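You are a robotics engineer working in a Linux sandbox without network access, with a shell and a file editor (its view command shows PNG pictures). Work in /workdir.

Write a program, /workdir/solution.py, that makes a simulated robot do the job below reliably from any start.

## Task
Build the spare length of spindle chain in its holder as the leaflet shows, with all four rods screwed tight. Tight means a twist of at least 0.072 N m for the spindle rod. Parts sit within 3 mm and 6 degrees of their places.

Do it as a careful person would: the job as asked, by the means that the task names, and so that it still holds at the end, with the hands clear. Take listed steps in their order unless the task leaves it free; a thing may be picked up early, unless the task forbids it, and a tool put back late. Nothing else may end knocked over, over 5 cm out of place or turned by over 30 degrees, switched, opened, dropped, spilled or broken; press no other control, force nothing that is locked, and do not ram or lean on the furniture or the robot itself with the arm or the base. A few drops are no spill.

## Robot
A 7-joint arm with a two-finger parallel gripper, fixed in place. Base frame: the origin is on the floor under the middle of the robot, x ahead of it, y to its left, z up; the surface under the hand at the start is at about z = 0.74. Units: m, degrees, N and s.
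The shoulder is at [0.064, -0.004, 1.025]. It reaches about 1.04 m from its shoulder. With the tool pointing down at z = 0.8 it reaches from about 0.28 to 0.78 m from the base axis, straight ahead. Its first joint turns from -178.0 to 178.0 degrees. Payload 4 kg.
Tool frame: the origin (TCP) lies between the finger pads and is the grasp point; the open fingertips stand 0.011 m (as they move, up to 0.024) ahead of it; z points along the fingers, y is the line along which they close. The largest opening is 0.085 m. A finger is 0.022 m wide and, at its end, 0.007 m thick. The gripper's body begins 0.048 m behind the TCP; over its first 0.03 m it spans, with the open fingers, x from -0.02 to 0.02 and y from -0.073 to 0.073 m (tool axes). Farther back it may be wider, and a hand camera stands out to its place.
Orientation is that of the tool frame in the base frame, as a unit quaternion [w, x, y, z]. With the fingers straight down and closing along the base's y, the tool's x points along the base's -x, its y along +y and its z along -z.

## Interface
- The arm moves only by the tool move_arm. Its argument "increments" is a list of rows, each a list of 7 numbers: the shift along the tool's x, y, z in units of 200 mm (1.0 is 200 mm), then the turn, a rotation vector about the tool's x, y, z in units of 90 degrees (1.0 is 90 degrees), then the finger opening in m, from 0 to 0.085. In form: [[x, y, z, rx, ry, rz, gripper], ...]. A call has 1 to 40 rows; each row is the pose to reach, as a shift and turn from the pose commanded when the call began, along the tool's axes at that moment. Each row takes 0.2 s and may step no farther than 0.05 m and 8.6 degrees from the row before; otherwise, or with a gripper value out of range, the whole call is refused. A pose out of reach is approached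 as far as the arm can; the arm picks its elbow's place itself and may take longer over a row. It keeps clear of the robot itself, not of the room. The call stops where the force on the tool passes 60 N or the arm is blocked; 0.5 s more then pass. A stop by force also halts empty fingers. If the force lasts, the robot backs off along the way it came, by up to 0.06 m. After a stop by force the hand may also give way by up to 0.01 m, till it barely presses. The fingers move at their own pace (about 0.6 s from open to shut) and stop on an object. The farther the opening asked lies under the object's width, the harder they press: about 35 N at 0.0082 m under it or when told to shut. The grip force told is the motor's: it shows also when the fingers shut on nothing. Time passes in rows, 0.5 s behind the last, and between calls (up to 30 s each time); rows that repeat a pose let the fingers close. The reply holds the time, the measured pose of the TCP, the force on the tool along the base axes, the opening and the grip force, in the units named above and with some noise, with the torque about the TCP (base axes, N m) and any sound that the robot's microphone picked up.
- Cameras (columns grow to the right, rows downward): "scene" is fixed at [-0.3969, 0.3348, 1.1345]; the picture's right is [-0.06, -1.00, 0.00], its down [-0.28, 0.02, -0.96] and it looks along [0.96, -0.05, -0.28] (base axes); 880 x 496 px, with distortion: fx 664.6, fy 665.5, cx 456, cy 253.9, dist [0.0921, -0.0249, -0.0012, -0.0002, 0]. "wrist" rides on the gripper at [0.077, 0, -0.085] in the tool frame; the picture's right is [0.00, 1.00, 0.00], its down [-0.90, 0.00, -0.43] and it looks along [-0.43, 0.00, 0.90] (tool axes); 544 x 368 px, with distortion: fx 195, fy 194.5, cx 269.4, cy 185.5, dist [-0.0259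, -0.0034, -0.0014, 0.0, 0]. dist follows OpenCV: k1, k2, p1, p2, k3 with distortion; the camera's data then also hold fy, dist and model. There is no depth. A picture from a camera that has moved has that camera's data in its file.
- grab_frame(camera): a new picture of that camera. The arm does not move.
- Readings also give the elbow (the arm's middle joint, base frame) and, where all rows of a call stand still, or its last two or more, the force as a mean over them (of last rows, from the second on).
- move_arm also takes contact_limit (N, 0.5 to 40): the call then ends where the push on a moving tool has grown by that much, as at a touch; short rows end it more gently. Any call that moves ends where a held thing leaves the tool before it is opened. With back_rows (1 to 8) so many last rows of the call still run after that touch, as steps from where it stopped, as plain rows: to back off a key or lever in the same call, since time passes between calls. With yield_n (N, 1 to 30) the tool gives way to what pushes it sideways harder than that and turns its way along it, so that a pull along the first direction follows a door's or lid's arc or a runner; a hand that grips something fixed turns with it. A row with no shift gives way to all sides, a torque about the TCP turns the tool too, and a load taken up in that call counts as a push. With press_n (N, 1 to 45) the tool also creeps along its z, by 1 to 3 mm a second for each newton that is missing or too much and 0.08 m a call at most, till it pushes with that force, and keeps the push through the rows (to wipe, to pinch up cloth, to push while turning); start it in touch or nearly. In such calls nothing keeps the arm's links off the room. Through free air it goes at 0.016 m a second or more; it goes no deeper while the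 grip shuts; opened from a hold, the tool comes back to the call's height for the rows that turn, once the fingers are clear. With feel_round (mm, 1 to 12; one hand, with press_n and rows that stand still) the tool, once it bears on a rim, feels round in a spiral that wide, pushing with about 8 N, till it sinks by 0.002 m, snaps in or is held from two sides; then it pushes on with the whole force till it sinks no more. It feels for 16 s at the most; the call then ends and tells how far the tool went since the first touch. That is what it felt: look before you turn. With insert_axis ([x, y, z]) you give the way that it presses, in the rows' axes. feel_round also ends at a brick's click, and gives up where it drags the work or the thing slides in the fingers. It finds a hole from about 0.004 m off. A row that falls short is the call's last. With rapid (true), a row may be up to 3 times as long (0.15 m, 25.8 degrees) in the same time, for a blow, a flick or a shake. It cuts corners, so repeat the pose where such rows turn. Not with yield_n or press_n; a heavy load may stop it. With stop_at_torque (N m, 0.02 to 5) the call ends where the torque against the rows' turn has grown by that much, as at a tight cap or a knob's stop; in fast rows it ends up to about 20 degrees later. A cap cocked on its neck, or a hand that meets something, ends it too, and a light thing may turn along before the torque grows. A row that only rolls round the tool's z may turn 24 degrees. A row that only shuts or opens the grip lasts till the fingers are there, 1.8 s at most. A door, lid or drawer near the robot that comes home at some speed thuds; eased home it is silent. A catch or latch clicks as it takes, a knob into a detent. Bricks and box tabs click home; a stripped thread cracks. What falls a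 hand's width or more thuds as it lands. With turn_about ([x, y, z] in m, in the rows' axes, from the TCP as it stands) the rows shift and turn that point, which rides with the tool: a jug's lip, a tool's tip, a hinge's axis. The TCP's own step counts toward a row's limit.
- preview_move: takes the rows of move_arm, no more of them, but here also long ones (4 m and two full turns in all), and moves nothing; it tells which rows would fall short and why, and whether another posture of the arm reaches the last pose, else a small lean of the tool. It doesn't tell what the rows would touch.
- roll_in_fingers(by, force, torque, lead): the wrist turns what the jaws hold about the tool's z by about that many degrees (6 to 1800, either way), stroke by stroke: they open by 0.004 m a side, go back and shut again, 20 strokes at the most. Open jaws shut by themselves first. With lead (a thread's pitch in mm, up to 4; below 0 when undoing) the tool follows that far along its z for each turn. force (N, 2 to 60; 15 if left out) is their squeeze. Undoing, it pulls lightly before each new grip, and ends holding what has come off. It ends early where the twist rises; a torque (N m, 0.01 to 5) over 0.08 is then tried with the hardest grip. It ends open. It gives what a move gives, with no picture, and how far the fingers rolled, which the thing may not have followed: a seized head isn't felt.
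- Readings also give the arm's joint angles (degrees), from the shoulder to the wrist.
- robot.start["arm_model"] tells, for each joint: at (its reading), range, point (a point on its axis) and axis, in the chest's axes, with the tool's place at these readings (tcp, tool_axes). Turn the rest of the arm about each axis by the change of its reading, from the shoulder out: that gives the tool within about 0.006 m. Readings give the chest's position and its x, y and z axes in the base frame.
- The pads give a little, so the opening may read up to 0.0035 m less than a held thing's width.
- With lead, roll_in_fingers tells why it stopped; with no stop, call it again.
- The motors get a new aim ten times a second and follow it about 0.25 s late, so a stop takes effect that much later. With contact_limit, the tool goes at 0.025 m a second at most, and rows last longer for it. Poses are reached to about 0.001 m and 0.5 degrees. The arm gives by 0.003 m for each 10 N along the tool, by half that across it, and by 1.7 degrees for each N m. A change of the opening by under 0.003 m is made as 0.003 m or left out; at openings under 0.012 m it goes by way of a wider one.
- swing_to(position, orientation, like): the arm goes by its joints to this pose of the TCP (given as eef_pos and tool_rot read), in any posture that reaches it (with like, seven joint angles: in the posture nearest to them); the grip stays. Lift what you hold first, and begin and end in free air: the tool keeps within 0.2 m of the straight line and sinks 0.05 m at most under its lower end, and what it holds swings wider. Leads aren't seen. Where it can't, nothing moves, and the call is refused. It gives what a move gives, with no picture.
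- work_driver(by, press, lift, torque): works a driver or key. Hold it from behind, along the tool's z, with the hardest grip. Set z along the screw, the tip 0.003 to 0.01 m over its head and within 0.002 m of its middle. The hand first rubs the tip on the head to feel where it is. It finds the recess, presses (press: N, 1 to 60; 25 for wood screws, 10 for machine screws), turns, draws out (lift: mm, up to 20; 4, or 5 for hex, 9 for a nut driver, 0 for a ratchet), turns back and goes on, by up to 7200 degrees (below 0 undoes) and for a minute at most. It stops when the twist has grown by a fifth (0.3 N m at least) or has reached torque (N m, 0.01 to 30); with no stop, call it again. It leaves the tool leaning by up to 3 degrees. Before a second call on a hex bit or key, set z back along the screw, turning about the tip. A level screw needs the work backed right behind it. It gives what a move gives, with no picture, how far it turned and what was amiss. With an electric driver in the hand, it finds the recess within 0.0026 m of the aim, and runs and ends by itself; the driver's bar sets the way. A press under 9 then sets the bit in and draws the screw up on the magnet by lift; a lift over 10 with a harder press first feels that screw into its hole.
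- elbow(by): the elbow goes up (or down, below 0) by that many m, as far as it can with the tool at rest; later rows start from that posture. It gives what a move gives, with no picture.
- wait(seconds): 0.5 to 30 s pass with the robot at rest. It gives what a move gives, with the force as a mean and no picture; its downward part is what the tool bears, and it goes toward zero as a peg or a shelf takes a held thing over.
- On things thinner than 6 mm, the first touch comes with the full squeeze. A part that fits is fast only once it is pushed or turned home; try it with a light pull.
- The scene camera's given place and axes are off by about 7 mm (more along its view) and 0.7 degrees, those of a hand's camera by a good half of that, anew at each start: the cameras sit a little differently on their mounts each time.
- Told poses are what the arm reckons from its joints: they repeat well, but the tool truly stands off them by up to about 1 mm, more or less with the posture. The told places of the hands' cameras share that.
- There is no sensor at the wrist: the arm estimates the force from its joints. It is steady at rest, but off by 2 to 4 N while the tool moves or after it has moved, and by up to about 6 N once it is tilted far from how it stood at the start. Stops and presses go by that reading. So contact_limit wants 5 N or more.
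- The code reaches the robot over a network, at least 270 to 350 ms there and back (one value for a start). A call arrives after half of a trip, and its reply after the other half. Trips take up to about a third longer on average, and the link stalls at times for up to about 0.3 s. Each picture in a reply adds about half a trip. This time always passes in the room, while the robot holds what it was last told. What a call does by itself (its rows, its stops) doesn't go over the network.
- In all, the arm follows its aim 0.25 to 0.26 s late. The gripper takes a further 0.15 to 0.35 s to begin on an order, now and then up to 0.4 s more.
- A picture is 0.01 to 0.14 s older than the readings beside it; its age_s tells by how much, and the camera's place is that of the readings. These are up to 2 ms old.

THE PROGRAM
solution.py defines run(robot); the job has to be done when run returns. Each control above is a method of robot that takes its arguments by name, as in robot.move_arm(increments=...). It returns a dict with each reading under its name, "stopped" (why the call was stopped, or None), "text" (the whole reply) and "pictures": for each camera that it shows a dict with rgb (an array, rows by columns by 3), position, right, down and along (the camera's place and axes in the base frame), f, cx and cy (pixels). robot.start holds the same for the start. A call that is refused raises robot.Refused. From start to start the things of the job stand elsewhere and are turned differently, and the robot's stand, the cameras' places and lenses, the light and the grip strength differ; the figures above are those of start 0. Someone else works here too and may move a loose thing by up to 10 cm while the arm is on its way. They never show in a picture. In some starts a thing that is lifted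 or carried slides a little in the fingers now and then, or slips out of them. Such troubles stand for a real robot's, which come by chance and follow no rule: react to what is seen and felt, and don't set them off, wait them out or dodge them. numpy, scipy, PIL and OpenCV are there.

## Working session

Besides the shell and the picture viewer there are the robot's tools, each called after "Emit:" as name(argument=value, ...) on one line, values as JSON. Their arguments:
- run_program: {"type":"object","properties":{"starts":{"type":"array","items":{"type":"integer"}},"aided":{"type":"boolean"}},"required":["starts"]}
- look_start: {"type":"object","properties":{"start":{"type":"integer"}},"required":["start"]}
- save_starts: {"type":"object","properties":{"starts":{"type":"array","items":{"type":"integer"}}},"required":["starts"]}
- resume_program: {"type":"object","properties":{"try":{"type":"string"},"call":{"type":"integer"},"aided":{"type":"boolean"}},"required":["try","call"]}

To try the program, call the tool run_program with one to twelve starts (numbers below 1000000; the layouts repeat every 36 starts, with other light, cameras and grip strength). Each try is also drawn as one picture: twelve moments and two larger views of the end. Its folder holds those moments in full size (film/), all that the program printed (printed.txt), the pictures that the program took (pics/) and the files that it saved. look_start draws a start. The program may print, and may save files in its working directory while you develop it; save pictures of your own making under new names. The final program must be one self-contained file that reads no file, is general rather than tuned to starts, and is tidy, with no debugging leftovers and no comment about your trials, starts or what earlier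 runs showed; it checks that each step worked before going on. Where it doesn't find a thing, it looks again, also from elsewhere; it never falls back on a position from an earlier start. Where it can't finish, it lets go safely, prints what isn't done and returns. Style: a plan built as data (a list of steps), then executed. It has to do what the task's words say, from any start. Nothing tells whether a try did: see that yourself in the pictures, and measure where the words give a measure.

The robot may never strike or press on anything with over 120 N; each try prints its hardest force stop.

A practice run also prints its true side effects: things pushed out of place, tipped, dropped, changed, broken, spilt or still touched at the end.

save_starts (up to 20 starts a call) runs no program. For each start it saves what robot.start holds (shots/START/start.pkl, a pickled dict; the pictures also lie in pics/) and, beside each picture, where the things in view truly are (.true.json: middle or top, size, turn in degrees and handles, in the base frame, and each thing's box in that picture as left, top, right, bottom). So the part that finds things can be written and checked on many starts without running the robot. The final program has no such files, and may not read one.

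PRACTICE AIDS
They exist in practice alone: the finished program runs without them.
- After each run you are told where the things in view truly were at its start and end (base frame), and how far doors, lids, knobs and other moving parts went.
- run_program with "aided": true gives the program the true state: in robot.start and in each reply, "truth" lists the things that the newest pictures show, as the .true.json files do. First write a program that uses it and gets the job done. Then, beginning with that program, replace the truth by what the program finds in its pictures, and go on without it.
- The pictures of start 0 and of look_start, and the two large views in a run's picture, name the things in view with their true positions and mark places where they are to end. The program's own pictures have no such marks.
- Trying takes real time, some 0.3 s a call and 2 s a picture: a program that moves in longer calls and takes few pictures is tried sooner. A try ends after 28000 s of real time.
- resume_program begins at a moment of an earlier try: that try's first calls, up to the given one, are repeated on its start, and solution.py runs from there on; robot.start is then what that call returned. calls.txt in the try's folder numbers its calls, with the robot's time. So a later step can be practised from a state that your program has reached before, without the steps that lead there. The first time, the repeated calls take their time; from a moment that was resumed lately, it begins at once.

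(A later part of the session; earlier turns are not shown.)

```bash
            points = [first, arm.pulled_in(straight[len(straight) // 2].shifted(aside * offset)), last]
            poses = poses_along(*points)
            gap = min(legs, room(poses)) - 6 * MM * (not all(map(arm.passes, poses)))
            if gap >= AMPLE:
                return points + [goal]
            ways.append((gap - 0.01 * rise, points + [goal]))
    gap, points = max(ways, key=lambda way: way[0])
    if gap < 0:
        raise Trouble('there is no clear way')
    return points


'''
open(B,'w').write(s)

E_='src/g_eyes.py'
sub(E_,'''        outward = (spot - self.arm.shoulder) * [1, 1, 0]
''','''        self.arm.rise_to(z)
        outward = (spot - self.arm.shoulder) * [1, 1, 0]
''')
sub(E_,'''                    self.arm.move(self.arm.aim.at_height(max(z, self.arm.aim.p[2])), pose, grip=0.085)
''','''                    self.arm.move(pose, grip=0.085)
''')
sub(E_,'''        view = self.view(self.robot.start['pictures']['wrist'])
        height, bearing = self.arm.pose.p[2], self.arm.bearing(self.arm.pose.p)
''','''        view = self.view(self.robot.start['pictures']['wrist'])
        height, bearing = self.arm.pose.p[2], self.arm.bearing(self.arm.pose.p)
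        self.arm.straighten()
''')
sub(E_,"return holder @ upright((0, 0, 0), np.pi * backward), view","return holder.spun(np.pi * backward), view")
E
cat > src/f_grasp.py <<'E'
# ---------------------------------------------------------------- choosing a grasp

@dataclass(frozen=True)
class Grip:
    """A way to hold a part, in mm of its base: the width there and where the fingertips lie."""
    width: float
    height: float
    lengthwise: bool = False
    aside: float = 0.0
    lowest: float = 1.5         # for the low corner of a leaning fingertip
    highest: float = np.inf     # for the middle of a fingertip

    def tip_height(self, tilt, floor=-np.inf):
        return max(self.height, max(self.lowest, floor) + 11 * np.sin(abs(tilt)))

    def tool(self, tilt, floor=-np.inf):
        """The tool's pose in the part's base; no fingertip goes below floor."""
        yaw = np.pi / 2 * self.lengthwise
        axes, tips = hand_axes(yaw, tilt), turn(UP * yaw) @ [self.aside, 0, self.tip_height(tilt, floor)] * MM
        return Pose(tips - axes[:, 2] * fingertip(self.width * MM), axes)


SPIGOT, SHAFT = Grip(6, 102, True), Grip(10, 93, True)
GRIPS = {
    'pin link': (Grip(41, 12.5, True, lowest=12.5),),
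    'inner link': (Grip(14, 1.5), Grip(14, 1.5, aside=8), Grip(14, 1.5, aside=-8), Grip(49, 1.5, True),
                   Grip(49, 13.5, True)),
    'steel bush': (Grip(13, 6), Grip(13, 6, aside=7), Grip(13, 6, aside=-7)),
    'outer plate': (Grip(49, -5, True, lowest=-5.5, highest=1),),
    'spindle rod': (SPIGOT,),
    'spindle collar': (Grip(20, 8), Grip(20, 14), Grip(20, 8, aside=5), Grip(20, 8, aside=-5)),
}
LYING_WIDTHS = {'pin link': 41, 'inner link': 49, 'steel bush': 13, 'spindle rod': 10, 'spindle collar': 20}
TILTS = np.array([0, 10, 18, 25, 32, -10, -20]) * DEG
STEEP_TILTS = np.array([55, -40]) * DEG
LOOK_HEIGHT = 45 * MM


@dataclass
class Grasp:
    thing: Thing
    width: float
    spin: float
    within: Pose
    opening: float
    merit: float = 0.0

    @property
    def tool(self):
        return self.thing.base.spun(self.spin) @ self.within


def hand_fits(arm, bench, tool, opening):
    """Whether the arm reaches a pose and the way down to it, with the hand's body over the mat."""
    return (arm.reaches(tool) and arm.reaches(tool.raised(LOOK_HEIGHT + 10 * MM))
            and lowest_points(tool, opening)[1] > bench.surface.p[2] + AMPLE)


def grasps(bench, thing, steep):
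    """All ways to take a thing, each with a merit for its plainness.

    Steep grasps lean over the upper end of a lying part, so that a quarter turn stands it up.
    """
    floor = (bench.surface.p[2] - thing.base.p[2]) / MM + 0.5
    grips = (Grip(LYING_WIDTHS[thing.kind], 1.0, lowest=0.5),) if thing.lying else GRIPS[thing.kind]
    for (rank, grip), tilt, spin, play in product(enumerate(grips), STEEP_TILTS if steep else TILTS,
                                                  np.arange(0, 360, 180 if thing.turns else 15) * DEG, (5, 3)):
        grasp = Grasp(thing, grip.width * MM, spin, grip.tool(tilt, floor), (grip.width + 2 * play) * MM,
                      (1.5 * (play - 5) - 3 * (rank > 0) - 0.15 * abs(tilt) / DEG * (not steep)) * MM)
        if grip.tip_height(tilt, floor) <= grip.highest and (
                not steep or thing.kind in EITHER_END_UP or grasp.tool.R[:, 2] @ thing.pose.R[:, 2] < 0):
            yield grasp


def best_grasp(arm, bench, thing, steep=False, failed=()):
    """The plainest grasp that the arm reaches with room for the open hand, or None.

    Grasps like those that failed (poses of the tool) count for less.
    """
    obstacles = bench.obstacles(but=thing)
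    obstacles = obstacles[(length(obstacles - thing.base.p) < 0.3) & (obstacles[:, 2] > thing.base.p[2] + 1 * MM)]
    options, best = list(grasps(bench, thing, steep)), None
    for grasp in options:
        tool = grasp.tool
        grasp.merit -= 0.01 * abs(arm.twist(tool)) / DEG * MM + sum(
            3 * MM + 5 * MM * (length(rotvec(tool.R.T @ other.R)) < 20 * DEG)
            for other in failed if length(other.p - tool.p) < 25 * MM)
    for grasp in sorted(options, key=lambda grasp: -grasp.merit):
        if best and grasp.merit + AMPLE <= best.merit:
            break
        if hand_fits(arm, bench, grasp.tool, grasp.opening):
            room = min(clearance(obstacles, grasp.tool.raised(rise), grasp.opening) for rise in (0, LOOK_HEIGHT))
            grasp.merit += room + 2 * min(room - 2 * MM, 0)
            if not best or grasp.merit > best.merit:
                best = grasp
    return best


E
sed -i 's/^from dataclasses import dataclass/from dataclasses import dataclass\nfrom itertools import product/' src/a_geometry.py
cat > src/h_hands.py <<'E'
# ---------------------------------------------------------------- handling parts

LET_GO = 3 * MM


class Hands:
    """Picks parts up, carries them, stands them up and sets them down."""

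    def __init__(self, arm, eyes, bench):
        self.arm, self.eyes, self.bench = arm, eyes, bench
        self.load, self.width, self.failed = None, 0.0, []

    def travel(self, goal):
        self.arm.go(*route(self.arm, self.bench.obstacles(), goal, self.load))

    def plan_grasp(self, thing, steep=False):
        return best_grasp(self.arm, self.bench, thing, steep, self.failed)

    def fetch(self, kind):
        """Take an upright part of this kind, after standing up any that has fallen over."""
        for thing in [thing for thing in self.bench.loose if thing.kind == kind and thing.lying]:
            self.stand_up(thing)
        options = [self.plan_grasp(thing) for thing in self.bench.loose if thing.kind == kind]
        self.pick(max(filter(None, options), default=None,
                      key=lambda grasp: grasp.merit - 0.02 * length(grasp.thing.pose.p - self.bench.holder.p)))

    def stand_up(self, thing):
        """Turn a lying part upright; if the hand cannot lean there, first lay it where it can."""
        def roomy(lying):
            grasp = self.plan_grasp(lying, steep=True)
            return grasp and grasp.merit > 6 * MM

        if not roomy(thing):
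            self.pick(self.plan_grasp(thing))
            thing = self.put_down(thing.rest, roomy)
        self.pick(self.plan_grasp(thing, steep=True))
        if self.load.pose.R[2, 2] > 0:
            self.load.pose = self.load.pose.nudged([0, 0, self.load.shape.cloud[:, 2].max(), np.pi, 0, 0])
        self.put_down()

    def pick(self, grasp):
        if not grasp:
            raise Trouble('no such part is to be seen within reach')
        arm, thing = self.arm, grasp.thing
        self.failed.append(grasp.tool)
        arm.grip = max(grasp.opening, 0.04)
        self.travel(grasp.tool.raised(LOOK_HEIGHT))
        before = thing.pose  # dev
        match = measure([self.eyes.look()], thing, 4)
        note('look', before.inverse() @ thing.pose, match, grasp.width / MM, round(grasp.tool.lean / DEG), round(grasp.merit / MM), round(arm.twist(grasp.tool) / DEG))
        if match < 0.4:
            raise Trouble(f'the {thing.kind} is no longer where it was')
        arm.grip = grasp.opening
        arm.settle(grasp.tool.raised(LOOK_HEIGHT - 10 * MM))
        self.reach_down(grasp)
        arm.set_grip(0)
        note('grip', arm.opening, arm.reading['finger_force'])
        if not -4 * MM < arm.opening - grasp.width < 2 * MM:
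            arm.set_grip(grasp.opening)
            raise Trouble(f'the fingers missed the {thing.kind}')
        self.failed.pop()
        self.bench.loose.remove(thing)
        base = arm.pose.inverse() @ thing.base.spun(0 if thing.lying else grasp.spin)
        self.load, self.width = Thing(thing.kind, base.shifted([0, -base.p[1], 0]) @ thing.rest), grasp.width
        if not thing.lying and thing.kind != 'spindle rod':
            self.measure_load(self.eyes.look(), (1, 0.5, 0, 0, 0, 3))
        arm.go(arm.aim.raised(LOOK_HEIGHT))

    def reach_down(self, grasp):
        """Lower the open fingers round a part; where they have to graze the mat, feel for it."""
        arm, tool, mat = self.arm, grasp.tool, self.bench.surface.p[2]
        grazes = lowest_points(tool, grasp.width)[0] < mat + 1.2 * MM
        swing = lowest_points(tool, grasp.opening)[0] - lowest_points(tool, grasp.width)[0]
        touched = arm.lower(arm.aim.at_height(tool.p[2] - grazes * (swing + 8 * MM)), step=(2 if grazes else 4) * MM)
        note('reach', touched, tool.inverse() @ arm.pose, swing / MM)
        if touched and arm.pose.p[2] > tool.p[2] + 2 * MM:
            raise Trouble(f'the fingers met something beside the {grasp.thing.kind}')
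        if grazes:
            arm.go(arm.aim.raised(swing + 0.5 * MM))

    def measure_load(self, view, spread, search=()):
        """Fit the held part; the spread is in level axes with x across the pads and z down."""
        load, tool = self.load, view.tool
        spread = np.array(spread, float) * [1, 1, 1, 1, 1, not load.shape.round]
        frame = Pose(tool.out([0, 0, fingertip(self.arm.opening) - 8 * MM]),
                     hand_axes(np.arctan2(tool.R[0, 1], -tool.R[1, 1])))
        pose, match = fit([view], load.shape, tool @ load.pose, spread, search, frame)
        note('load', frame.inverse() @ pose @ (tool @ load.pose).inverse() @ frame, match)
        if match > 0.4:
            load.pose = tool.inverse() @ pose

    def release(self, play=LET_GO):
        self.load = None
        self.arm.set_grip(self.width + 2 * play)

    def put_down(self, rest=Pose(), suits=lambda thing: True):
        """Set the held part on open mat, resting in the given way, at a place that suits."""
        arm, load, obstacles = self.arm, self.load, self.bench.obstacles()
        opening = self.width + 10 * MM
        yaws = np.arange(0, 360, 15) * DEG
        for spot in self.bench.free_spots()[:150]:
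            things = [Thing(load.kind, upright(spot, yaw) @ rest, rest) for yaw in yaws]
            for thing in sorted(things, key=lambda thing: abs(arm.twist(thing.pose @ load.pose.inverse()))):
                tool = thing.pose @ load.pose.inverse()
                if (hand_fits(arm, self.bench, tool, opening) and clearance(obstacles, tool, opening, load) >= AMPLE
                        and suits(thing)):
                    self.travel(tool.raised(25 * MM))
                    arm.lower(tool.raised(-15 * MM))
                    note('put', tool.p, tool.inverse() @ arm.pose, round(tool.lean / DEG), round(arm.twist(tool) / DEG))
                    arm.move(arm.aim.raised(1 * MM))
                    self.release(5 * MM)
                    self.bench.loose.append(thing)
                    arm.go(arm.aim.raised(LOOK_HEIGHT))
                    return thing
        raise Trouble(f'there is no room to put the {load.kind} down')


E
rm src/h_job.py; cat > src/i_job.py <<'E'
# ---------------------------------------------------------------- the job

@dataclass(frozen=True)
class Step:
    """Put a part on the holder's axis; in mm from the middle of the holder's top face."""
    kind: str
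    along: float
    level: float    # where the part's underside ends
    entry: float    # the top of the rails, pins or rod that it has to find
    play: float     # how far off it may be and still go in

    def __str__(self):
        return f'{self.kind} at {self.along:+g} mm'

    @property
    def seat(self):
        return Pose([self.along * MM, 0, self.level * MM])

    @property
    def rise(self):
        return (self.entry - self.level) * MM


PINS = (-52.5, -17.5, 17.5, 52.5)
PLAN = [
    *(Step('pin link', along, level=0, entry=8.5, play=0.6) for along in (-35, 35)),
    Step('inner link', 0, level=3, entry=31, play=1.2),
    *(Step('steel bush', along, level=3, entry=31, play=1.2) for along in (-52.5, 52.5)),
    *(Step('outer plate', along, level=20, entry=31, play=1.2) for along in (-35, 35)),
    *(Step('spindle rod', along, level=23, entry=31, play=1.2) for along in PINS),
    *(Step('spindle collar', along, level=121, entry=156, play=2.2) for along in PINS),
]
ATTEMPTS = 8
HOVER = 14 * MM
SNUG_TWIST, TIGHT_TWIST = 0.06, 0.12    # N m; the leaflet's tight is 0.072
PROBES = np.array([(0, 0)] + [(radius * np.cos(angle), radius * np.sin(angle)) for radius, count in ((1.3, 6), (2.5, 12))
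                              for angle in np.arange(count) * 2 * np.pi / count])


class Job:
    """Carries the plan out, checks each step and goes on from what it finds after any trouble."""

    def __init__(self, robot):
        self.robot, self.arm = robot, Arm(robot)
        self.eyes = Eyes(robot, self.arm)
        self.bench = self.hands = None
        self.to_do, self.placed = list(PLAN), False

    # ------------------------------------------------------------ knowing the bench

    def wanted(self):
        return Counter(step.kind for step in self.to_do)

    def get_bearings(self, attempt):
        self.eyes.camera.correction = np.zeros(9)
        holder, first = self.eyes.find_holder()
        far = self.eyes.survey(holder, SURVEYS[attempt % 2])
        near = [first] + self.eyes.circle(holder)
        holder, match = calibrate(self.eyes.camera, near, far, holder)
        if match < 0.75:
            raise Trouble('the camera could not be calibrated on the holder')
        self.bench = Bench(holder)
        self.bench.take_stock(near + far, self.wanted())
        self.hands = Hands(self.arm, self.eyes, self.bench)

    def holder_in(self, views):
        """The holder's pose as these views have it, which cancels most of what arm and camera err."""
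        load = self.hands.load
        hiders = self.bench.built + ([Thing(load.kind, views[0].tool @ load.pose)] if load else [])
        holder, match = fit(views, HOLDER, self.bench.holder, (1, 1, 0, 0, 0, 0.3), hiders=hiders)
        note('holder', self.bench.holder.inverse() @ holder, match)
        return holder if match > 0.5 else self.bench.holder

    # ------------------------------------------------------------ putting a part in

    def best_seat(self, step):
        """The held part's seat, spun so that the arm reaches it with room for the hand, or None."""
        arm, load, obstacles, options = self.arm, self.hands.load, self.bench.obstacles(), []
        for spin in np.arange(0, 360, 180 if load.turns else 45):
            seat = step.seat.spun(spin * DEG)
            tool = self.bench.holder @ seat @ load.pose.inverse()
            if arm.reaches(tool) and arm.reaches(tool.raised(step.rise + HOVER)):
                room = clearance(obstacles, tool.raised(min(step.rise, 12 * MM)), arm.opening + 2 * LET_GO)
                options.append((min(room, 3 * MM) // MM, spin % 180 == 0, -abs(arm.twist(tool)), seat))
        return max(options, key=lambda option: option[:3])[3] if options else None

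    def insert(self, step):
        hands = self.hands
        seat = self.best_seat(step)
        if not seat:
            hands.pick(hands.plan_grasp(hands.put_down()))
            raise Trouble('the arm did not reach the seat with that grasp')
        hover = (self.bench.holder @ seat @ hands.load.pose.inverse()).raised(step.rise + HOVER)
        if step.kind == 'spindle rod':
            self.catch_thread(step, seat, hover)
        else:
            hands.travel(hover)
            view = self.eyes.look()
            hands.measure_load(view, (1, 0.4, 0.3, 0.5, 1, 2), ((0, 2, 0.5),))
            target = self.holder_in([view]) @ seat
            (self.lay_in_pocket if step.kind == 'pin link' else self.slip_on)(step, target)
        self.placed = True
        hands.release()

    def lay_in_pocket(self, step, target):
        """Land between the rails, if need be on the middle block, and slide off that into the pocket."""
        goal, outward = target @ self.hands.load.pose.inverse(), level(target.p - self.bench.holder.p)
        self.probe(goal.raised(step.rise).shifted(-0.7 * MM * outward), step.rise + 5 * MM, step.rise - 3.3 * MM, step.play)
        self.arm.move(goal.shifted((outward - UP) * MM), goal.raised(-1 * MM), step=0.5 * MM)
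        note('slid', goal.inverse() @ self.arm.pose, self.arm.reading['ft_force'])

    def slip_on(self, step, target):
        """Lower the part on its pins as far as the fingers have room; from there it slides home."""
        arm, goal, obstacles = self.arm, target @ self.hands.load.pose.inverse(), self.bench.obstacles()
        depth = next(depth for depth in np.arange(step.rise - 0.5 * MM, 0, -0.5 * MM)
                     if depth <= max(5 * MM, step.rise - 15 * MM)
                     or clearance(obstacles, goal.raised(step.rise - depth), arm.opening + 2 * LET_GO) > 1 * MM)
        self.probe(goal.raised(step.rise), depth, min(depth - 1.5 * MM, 6 * MM), step.play)

    def catch_thread(self, step, seat, hover):
        """Touch the pin's tip beside the rod's bore; a rod that has caught the thread sits lower."""
        arm, hands, load = self.arm, self.hands, self.hands.load
        back = -level(hover.R[:, 0])
        hands.travel(hover.shifted(back * 14 * MM))
        view = self.eyes.look()
        hands.measure_load(view, (0.3, 0.3, 0, 0.5, 3, 0), ((4, 6, 0.4),))
        tip = (self.holder_in([view]) @ seat).raised(step.rise)
        beside = (tip @ load.pose.inverse()).shifted(back * 4.5 * MM)
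        arm.settle(beside.raised(8 * MM))
        if not arm.lower(arm.aim.at_height(beside.p[2] - 8 * MM)) or arm.pose.p[2] < beside.p[2] - 5 * MM:
            raise Trouble('the rod missed its pin')
        note('tip', beside.inverse() @ arm.pose)
        load.pose = arm.pose.inverse() @ (arm.pose @ load.pose).at_height(tip.p[2])
        view = self.eyes.look()
        hands.measure_load(view, (0.3, 0.3, 0, 0.5, 2, 0), ((4, 2, 0.25),))
        arm.go(arm.aim.raised(4 * MM))
        entry = (self.holder_in([view]) @ seat @ load.pose.inverse()).raised(step.rise)
        self.probe(entry, 8 * MM, 1.2 * MM, step.play)

    def probe(self, entry, depth, enough, play):
        """Lower the part by depth from its entry, there and round about, until it sinks enough."""
        arm = self.arm
        for x, y in PROBES * play * MM:
            arm.settle(entry.shifted(self.bench.holder.R @ [x, y, 1.5 * MM]))
            touched = arm.lower(arm.aim.at_height(entry.p[2] - depth))
            note('probe', x / MM, y / MM, touched, entry.inverse() @ arm.pose)
            if entry.p[2] - arm.pose.p[2] > enough:
                return
            arm.go(arm.aim.at_height(entry.p[2] + 4 * MM))
        raise Trouble(f'the {self.hands.load.kind} did not go in')

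    # ------------------------------------------------------------ screwing a rod

    def take_rod(self, rod, grip):
        """Put the open fingers round an upright rod, with the last joint wound back."""
        arm = self.arm
        tool = min((rod.spun(spin) @ grip.tool(0) for spin in (0, np.pi)), key=lambda pose: abs(arm.twist(pose)))
        arm.grip = (grip.width + 8) * MM
        if length((arm.aim.p - tool.p)[:2]) > 30 * MM:
            self.hands.travel(tool.raised(LOOK_HEIGHT))
        arm.go(arm.aim.at_height(max(arm.aim.p[2], tool.p[2] + 12 * MM)), tool.raised(12 * MM))
        arm.settle(tool)

    def roll(self, calls, **options):
        """Turn the rod in with the fingers until the twist rises to the torque."""
        for _ in range(calls):
            self.arm.take(self.robot.roll_in_fingers(lead=1, **options))
            self.arm.grip, text = self.arm.opening, self.arm.reading['text']
            note('roll', self.arm.pose.p, self.arm.reading['joint angles'][6], [l for l in text.split('\n') if 'stop' in l or 'rolled' in l])
            if 'twist at the wrist rose' in text:
                return True
            if 'hold nothing' in text:
                raise Trouble('the rod is not between the fingers')
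        return False

    def screw(self, step):
        rod = self.bench.holder @ step.seat
        self.take_rod(rod.raised(5.5 * MM), SPIGOT)
        self.roll(4, by=1800, force=15, torque=SNUG_TWIST)
        self.take_rod(rod, SHAFT)
        if not self.roll(3, by=120, force=30, torque=TIGHT_TWIST):
            raise Trouble('the rod did not come tight')

    # ------------------------------------------------------------ checking and going on

    def inspect(self, step):
        """The part at the step's seat, seen from two sides, and its offset from there; or None."""
        arm, bench, views = self.arm, self.bench, []
        top = max(bench.holder.p[2] + step.entry * MM, step.level * MM + bench.holder.p[2] + SHAPES[step.kind].cloud[:, 2].max())
        over = Pose(bench.holder.out(step.seat.p), hand_axes(bench.holder.yaw + np.pi / 2)).at_height(top + 40 * MM)
        for back in (0, 0.09):
            self.hands.travel(over.shifted(-back * bench.holder.R[:, 1]))
            arm.set_grip(0.06)
            views.append(self.eyes.look())
        holder = self.holder_in(views)
        seat, turns = holder @ step.seat, not SHAPES[step.kind].round
        pose, match = fit(views, SHAPES[step.kind], seat, (1.5, 1, 8, 0, 3 * turns, turns), ((2, step.rise / MM, 1),),
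                          hiders=bench.built + [Thing('holder', holder)])
        note('confirm', seat.inverse() @ pose, match)
        return seat.inverse() @ pose if match > 0.45 else None

    def confirm(self, step):
        """Make sure that the part is home; one that is caught on the way is taken again."""
        offset = self.inspect(step)
        if not offset:
            raise Trouble(f'the {step.kind} is not to be seen in its place')
        thing = Thing(step.kind, self.bench.holder @ step.seat @ offset)
        if abs(offset.p[2]) > 2.5 * MM or offset.lean > 2.5 * DEG:
            if step.kind != 'spindle rod':
                self.bench.loose.append(thing)
                self.hands.pick(self.hands.plan_grasp(thing))
                self.placed = False
            raise Trouble(f'the {step.kind} is not home')
        self.bench.built.append(thing)

    def recover(self, step, attempt):
        """Get clear; take a part that will not go in afresh, or look where the parts now are."""
        arm, hands, bench = self.arm, self.hands, self.bench
        arm.move(arm.aim.raised(LOOK_HEIGHT))
        arm.straighten()
        if hands.load:
            if attempt % 2 == 0:
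                hands.put_down()
            return
        bench.upset.add(step.kind)
        bench.take_stock(self.eyes.survey(bench.holder, SURVEYS[1 - attempt % 2]), self.wanted())
        missing = sum(thing.kind == step.kind for thing in bench.loose) < self.wanted()[step.kind]
        note('stock', Counter(thing.kind + ' lying' * thing.lying for thing in bench.loose))
        self.placed = missing and (self.placed or bool(self.inspect(step)))

    def do(self, step, attempt):
        note('STEP', step)
        if attempt:
            self.recover(step, attempt)
        if not self.placed:
            if not self.hands.load:
                self.hands.fetch(step.kind)
            self.insert(step)
        if step.kind == 'spindle rod':
            self.screw(step)
        self.confirm(step)
        self.to_do.remove(step)
        self.placed = False

    def get_clear(self, attempt):
        if self.hands and self.hands.load:
            self.arm.move(self.arm.aim.raised(LOOK_HEIGHT))
            self.hands.put_down()
        self.arm.move(self.arm.aim.raised(LOOK_HEIGHT))

    def persist(self, name, action, attempts=ATTEMPTS):
        """Try an action until it goes through; true if it did."""
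        for attempt in range(attempts):
            try:
                action(attempt)
                return True
            except (Trouble, self.robot.Refused) as trouble:
                print(f'{name}: {trouble}')
                if isinstance(trouble, Slip):
                    self.hands.load, self.placed = None, False
        return False


def run(robot):
    job = Job(robot)
    if job.persist('finding the holder', job.get_bearings, 3):
        for step in PLAN:
            if not job.persist(step, partial(job.do, step)):
                break
    job.persist('getting clear', job.get_clear, 2)
    print('Not done: ' + ', '.join(map(str, job.to_do)) if job.to_do else 'The chain is built and its rods are tight.')
E
sed -i 's/^from itertools import product/from functools import partial\nfrom itertools import product/' src/a_geometry.py
cat > exp/log.py <<'E'


import pickle, traceback
_run = run
_print, _lines, _state = print, [], {}
def print(*words):
    _lines.append(' '.join(map(str, words)))
class Logged:
    def __init__(s, robot): s.r, s.start, s.Refused, s.shots, s.last, s.n, s.tag = robot, robot.start, robot.Refused, [], robot.start, 0, ''
    def __getattr__(s, name):
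        def call(**kw):
            r = _state.get('hook', lambda s, name, kw: getattr(s.r, name)(**kw))(s, name, kw); s.n += 1
            if name == 'grab_frame' and len(s.shots) < 260:
                load = s.job.hands and s.job.hands.load
                s.shots.append(dict(tag=s.tag, n=s.n, pic=r['pictures'][kw['camera']], truth=r.get('truth'), load=load and (load.kind, load.pose.p, load.pose.R),
                                    read={k: v for k, v in s.last.items() if k not in ('pictures', 'truth')}))
            elif 'eef_pos' in r:
                s.last = r
                if r['stopped'] and ('contact_limit' not in kw or 'left' in r['stopped']) and name == 'move_arm' or 'sound' in r['text'] or 'reach' in r['text'] or name == 'swing_to':
                    print('  !', s.n, name, r['stopped'], [l for l in r['text'].split('\n') if 'sound' in l or 'reach' in l], r['joint angles'])
            return r
        return call
def note(*words):
    robot = _state['robot']
    if words[0] == 'STEP': robot.tag = str(words[1])
    def f(w):
        if isinstance(w, Pose): return '[%s|%s]' % (' '.join('%.1f' % v for v in w.p / MM), ' '.join('%.1f' % v for v in rotvec(w.R) / DEG))
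        return '%.4g' % w if isinstance(w, float) else str(w)
    print('' if words[0] == 'STEP' else '  ', robot.n, *map(f, words))
_init = Job.__init__
def _init2(self, robot):
    _init(self, robot); robot.job = self
Job.__init__ = _init2
def run(robot):
    r = _state['robot'] = Logged(robot)
    try:
        _state.get('main', _run)(r)
    except Exception:
        print(traceback.format_exc()[-900:].replace('\n ', '\n'))
    job = r.job
    pickle.dump(dict(shots=r.shots, start=robot.start), open('shots.pkl', 'wb'))
    if job.bench:
        h = job.bench.holder
        pickle.dump((job.eyes.camera.correction, h.p, h.R), open('cal.pkl', 'wb'))
    open('log.txt', 'w').write('\n'.join(_lines) + '\n')
    _print('\n'.join([l[:120] for l in _lines if l[:1] not in ' '][-12:]))
E
cat > build.sh <<'E'
#!/bin/bash
# build.sh [extra files...]  -> solution.py ; without extras the dev lines (note(...), '# dev') are stripped
cd /workdir
if [ $# -eq 0 ]; then cat src/[a-z]_*.py | grep -vE '^\s*note\(|# dev$' > solution.py; else cat src/[a-z]_*.py "$@" > solution.py; fi
python3 -c "import ast;ast.parse(open('solution.py').read())"
E
./build.sh exp/log.py; cat dev/t_grasp.py; python3 -m pyflakes solution.py 2>&1 | head
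```

```text
from t_find import *
B=[pickle.load(open(r+'/bench.pkl','rb')) for r in sorted(glob.glob('runs/01[12]_start*'))]
for i in range(36):
    s=pickle.load(open(f'shots/{i}/start.pkl','rb'))
    class R: start=s
    arm=Arm(R); th={}
    for c in ('scene','wrist'):
        for t in json.load(open(f'shots/{i}/pics/000_{c}.true.json'))['things']: th[(t['name'],tuple(t['centre']))]=t
    th=[t for t in th.values() if t['name'] in PARTS]
    rack,h=true_holder(th)
    if rack.p@rack.R[:,1]>0: pass
    own=glob.glob(f'runs/01[12]_start{i}/bench.pkl')
    if own: b=pickle.load(open(own[0],'rb'))
    else:
        b=Bench(h); b.loose=[Thing(t['name'],upright([*t['centre'][:2],t['foot_top_z'][0]],t['yaw']*DEG)) for t in th]
        b.scenery=rack.at_height(.74).out(Shape(Prism(0,0,31,hx=93,hy=14)).cloud)
    o=[];t0=time.time()
    for k in ('pin link','inner link','steel bush','outer plate','spindle rod','spindle collar'):
        while any(t.kind==k for t in b.loose):
            G=[best_grasp(arm,b,t) for t in b.loose if t.kind==k]
            if None in G: o.append(k+' UNREACHABLE'); b.loose=[t for t in b.loose if t.kind!=k]; break
            g=max(G,key=lambda g:g.merit-0.01*length(g.thing.pose.p-h.p)); 
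            ob=b.obstacles(but=g.thing); room=clearance(ob[ob[:,2]>g.thing.pose.p[2]+MM],g.tool,g.opening)
            tilt=round(np.arcsin(g.tool.R[2,0])/DEG)
            if room<5*MM or tilt or GRIPS[k].index(g.grip): o.append('%s:g%d t%d r%.0f'%(k.split()[1][:3] if k[0]=='s' else k[:3],GRIPS[k].index(g.grip),tilt,room/MM))
            b.loose.remove(g.thing)
            if k=='spindle rod': b.built.append(Thing(k,h@Pose([(len(b.built)-1.5)*.035,0,.023])))
    print(i,'own' if own else '','r%.2f'%length(h.p[:2]),' | '.join(o),'%.0fs'%(time.time()-t0),flush=True)
python3.13: No module named pyflakes
```

```bash
cd /workdir; ls; ls src exp dev runs; wc -l src/*; cat build.sh; cat exp/log.py
```

```text
build.sh
dev
exp
pics
runs
shots
solution.py
src
start0
tools_layout.py
dev:
base.py
cal0.py
cal1.py
cal2.py
f7.pkl
f8.pkl
hand.py
load.py
pics
runs
shots
show.py
stats.py
t_bench.py
t_cal.py
t_conf.py
t_find.py
t_find2.py
t_grasp.py
t_grasp2.py
t_hold.py
t_j.py
t_moved.py
t_plate.py
t_rep.py
t_rod.py
t_tip.py
t_wall.py
t_way.py
v0.py
view.py

exp:
capture.py
collect.py
log.py

runs:
003_start0
004_start0
004_start6
005_start0
006_start0
007_start0
008_start0
009_start0
010_start0
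011_start1
012_start10
012_start13
012_start15
012_start17
012_start2
012_start21
012_start22
012_start28
012_start3
012_start33
012_start5
012_start8
013_start1
014_start1
015_start1
015_start6
016_start1
016_start13
016_start2
016_start6
017_start11
017_start12
017_start14
017_start16
017_start18
017_start19
017_start20
017_start4
017_start7
017_start9

src:
a_geometry.py
b_arm.py
c_camera.py
d_finder.py
e_bench.py
f_grasp.py
g_eyes.py
h_hands.py
i_job.py
  295 src/a_geometry.py
  150 src/b_arm.py
  257 src/c_camera.py
  215 src/d_finder.py
  114 src/e_bench.py
   98 src/f_grasp.py
   65 src/g_eyes.py
  117 src/h_hands.py
  271 src/i_job.py
 1582 total
#!/bin/bash
# build.sh [extra files...]  -> solution.py ; without extras the dev lines (note(...), '# dev') are stripped
cd /workdir
if [ $# -eq 0 ]; then cat src/[a-z]_*.py | grep -vE '^\s*note\(|# dev$' > solution.py; else cat src/[a-z]_*.py "$@" > solution.py; fi
python3 -c "import ast;ast.parse(open('solution.py').read())"


import pickle, traceback
_run = run
_print, _lines, _state = print, [], {}
def print(*words):
    _lines.append(' '.join(map(str, words)))
class Logged:
    def __init__(s, robot): s.r, s.start, s.Refused, s.shots, s.last, s.n, s.tag = robot, robot.start, robot.Refused, [], robot.start, 0, ''
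    def __getattr__(s, name):
        def call(**kw):
            r = _state.get('hook', lambda s, name, kw: getattr(s.r, name)(**kw))(s, name, kw); s.n += 1
            if name == 'grab_frame' and len(s.shots) < 260:
                load = s.job.hands and s.job.hands.load
                s.shots.append(dict(tag=s.tag, n=s.n, pic=r['pictures'][kw['camera']], truth=r.get('truth'), load=load and (load.kind, load.pose.p, load.pose.R),
                                    read={k: v for k, v in s.last.items() if k not in ('pictures', 'truth')}))
            elif 'eef_pos' in r:
                s.last = r
                if r['stopped'] and ('contact_limit' not in kw or 'left' in r['stopped']) and name == 'move_arm' or 'sound' in r['text'] or 'reach' in r['text'] or name == 'swing_to':
                    print('  !', s.n, name, r['stopped'], [l for l in r['text'].split('\n') if 'sound' in l or 'reach' in l], r['joint angles'])
            return r
        return call
def note(*words):
    robot = _state['robot']
    if words[0] == 'STEP': robot.tag = str(words[1])
    def f(w):
        if isinstance(w, Pose): return '[%s|%s]' % (' '.join('%.1f' % v for v in w.p / MM), ' '.join('%.1f' % v for v in rotvec(w.R) / DEG))
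        return '%.4g' % w if isinstance(w, float) else str(w)
    print('' if words[0] == 'STEP' else '  ', robot.n, *map(f, words))
_init = Job.__init__
def _init2(self, robot):
    _init(self, robot); robot.job = self
Job.__init__ = _init2
def run(robot):
    r = _state['robot'] = Logged(robot)
    try:
        _state.get('main', _run)(r)
    except Exception:
        print(traceback.format_exc()[-900:].replace('\n ', '\n'))
    job = r.job
    pickle.dump(dict(shots=r.shots, start=robot.start), open('shots.pkl', 'wb'))
    if job.bench:
        h = job.bench.holder
        pickle.dump((job.eyes.camera.correction, h.p, h.R), open('cal.pkl', 'wb'))
    open('log.txt', 'w').write('\n'.join(_lines) + '\n')
    _print('\n'.join([l[:120] for l in _lines if l[:1] not in ' '][-12:]))
```

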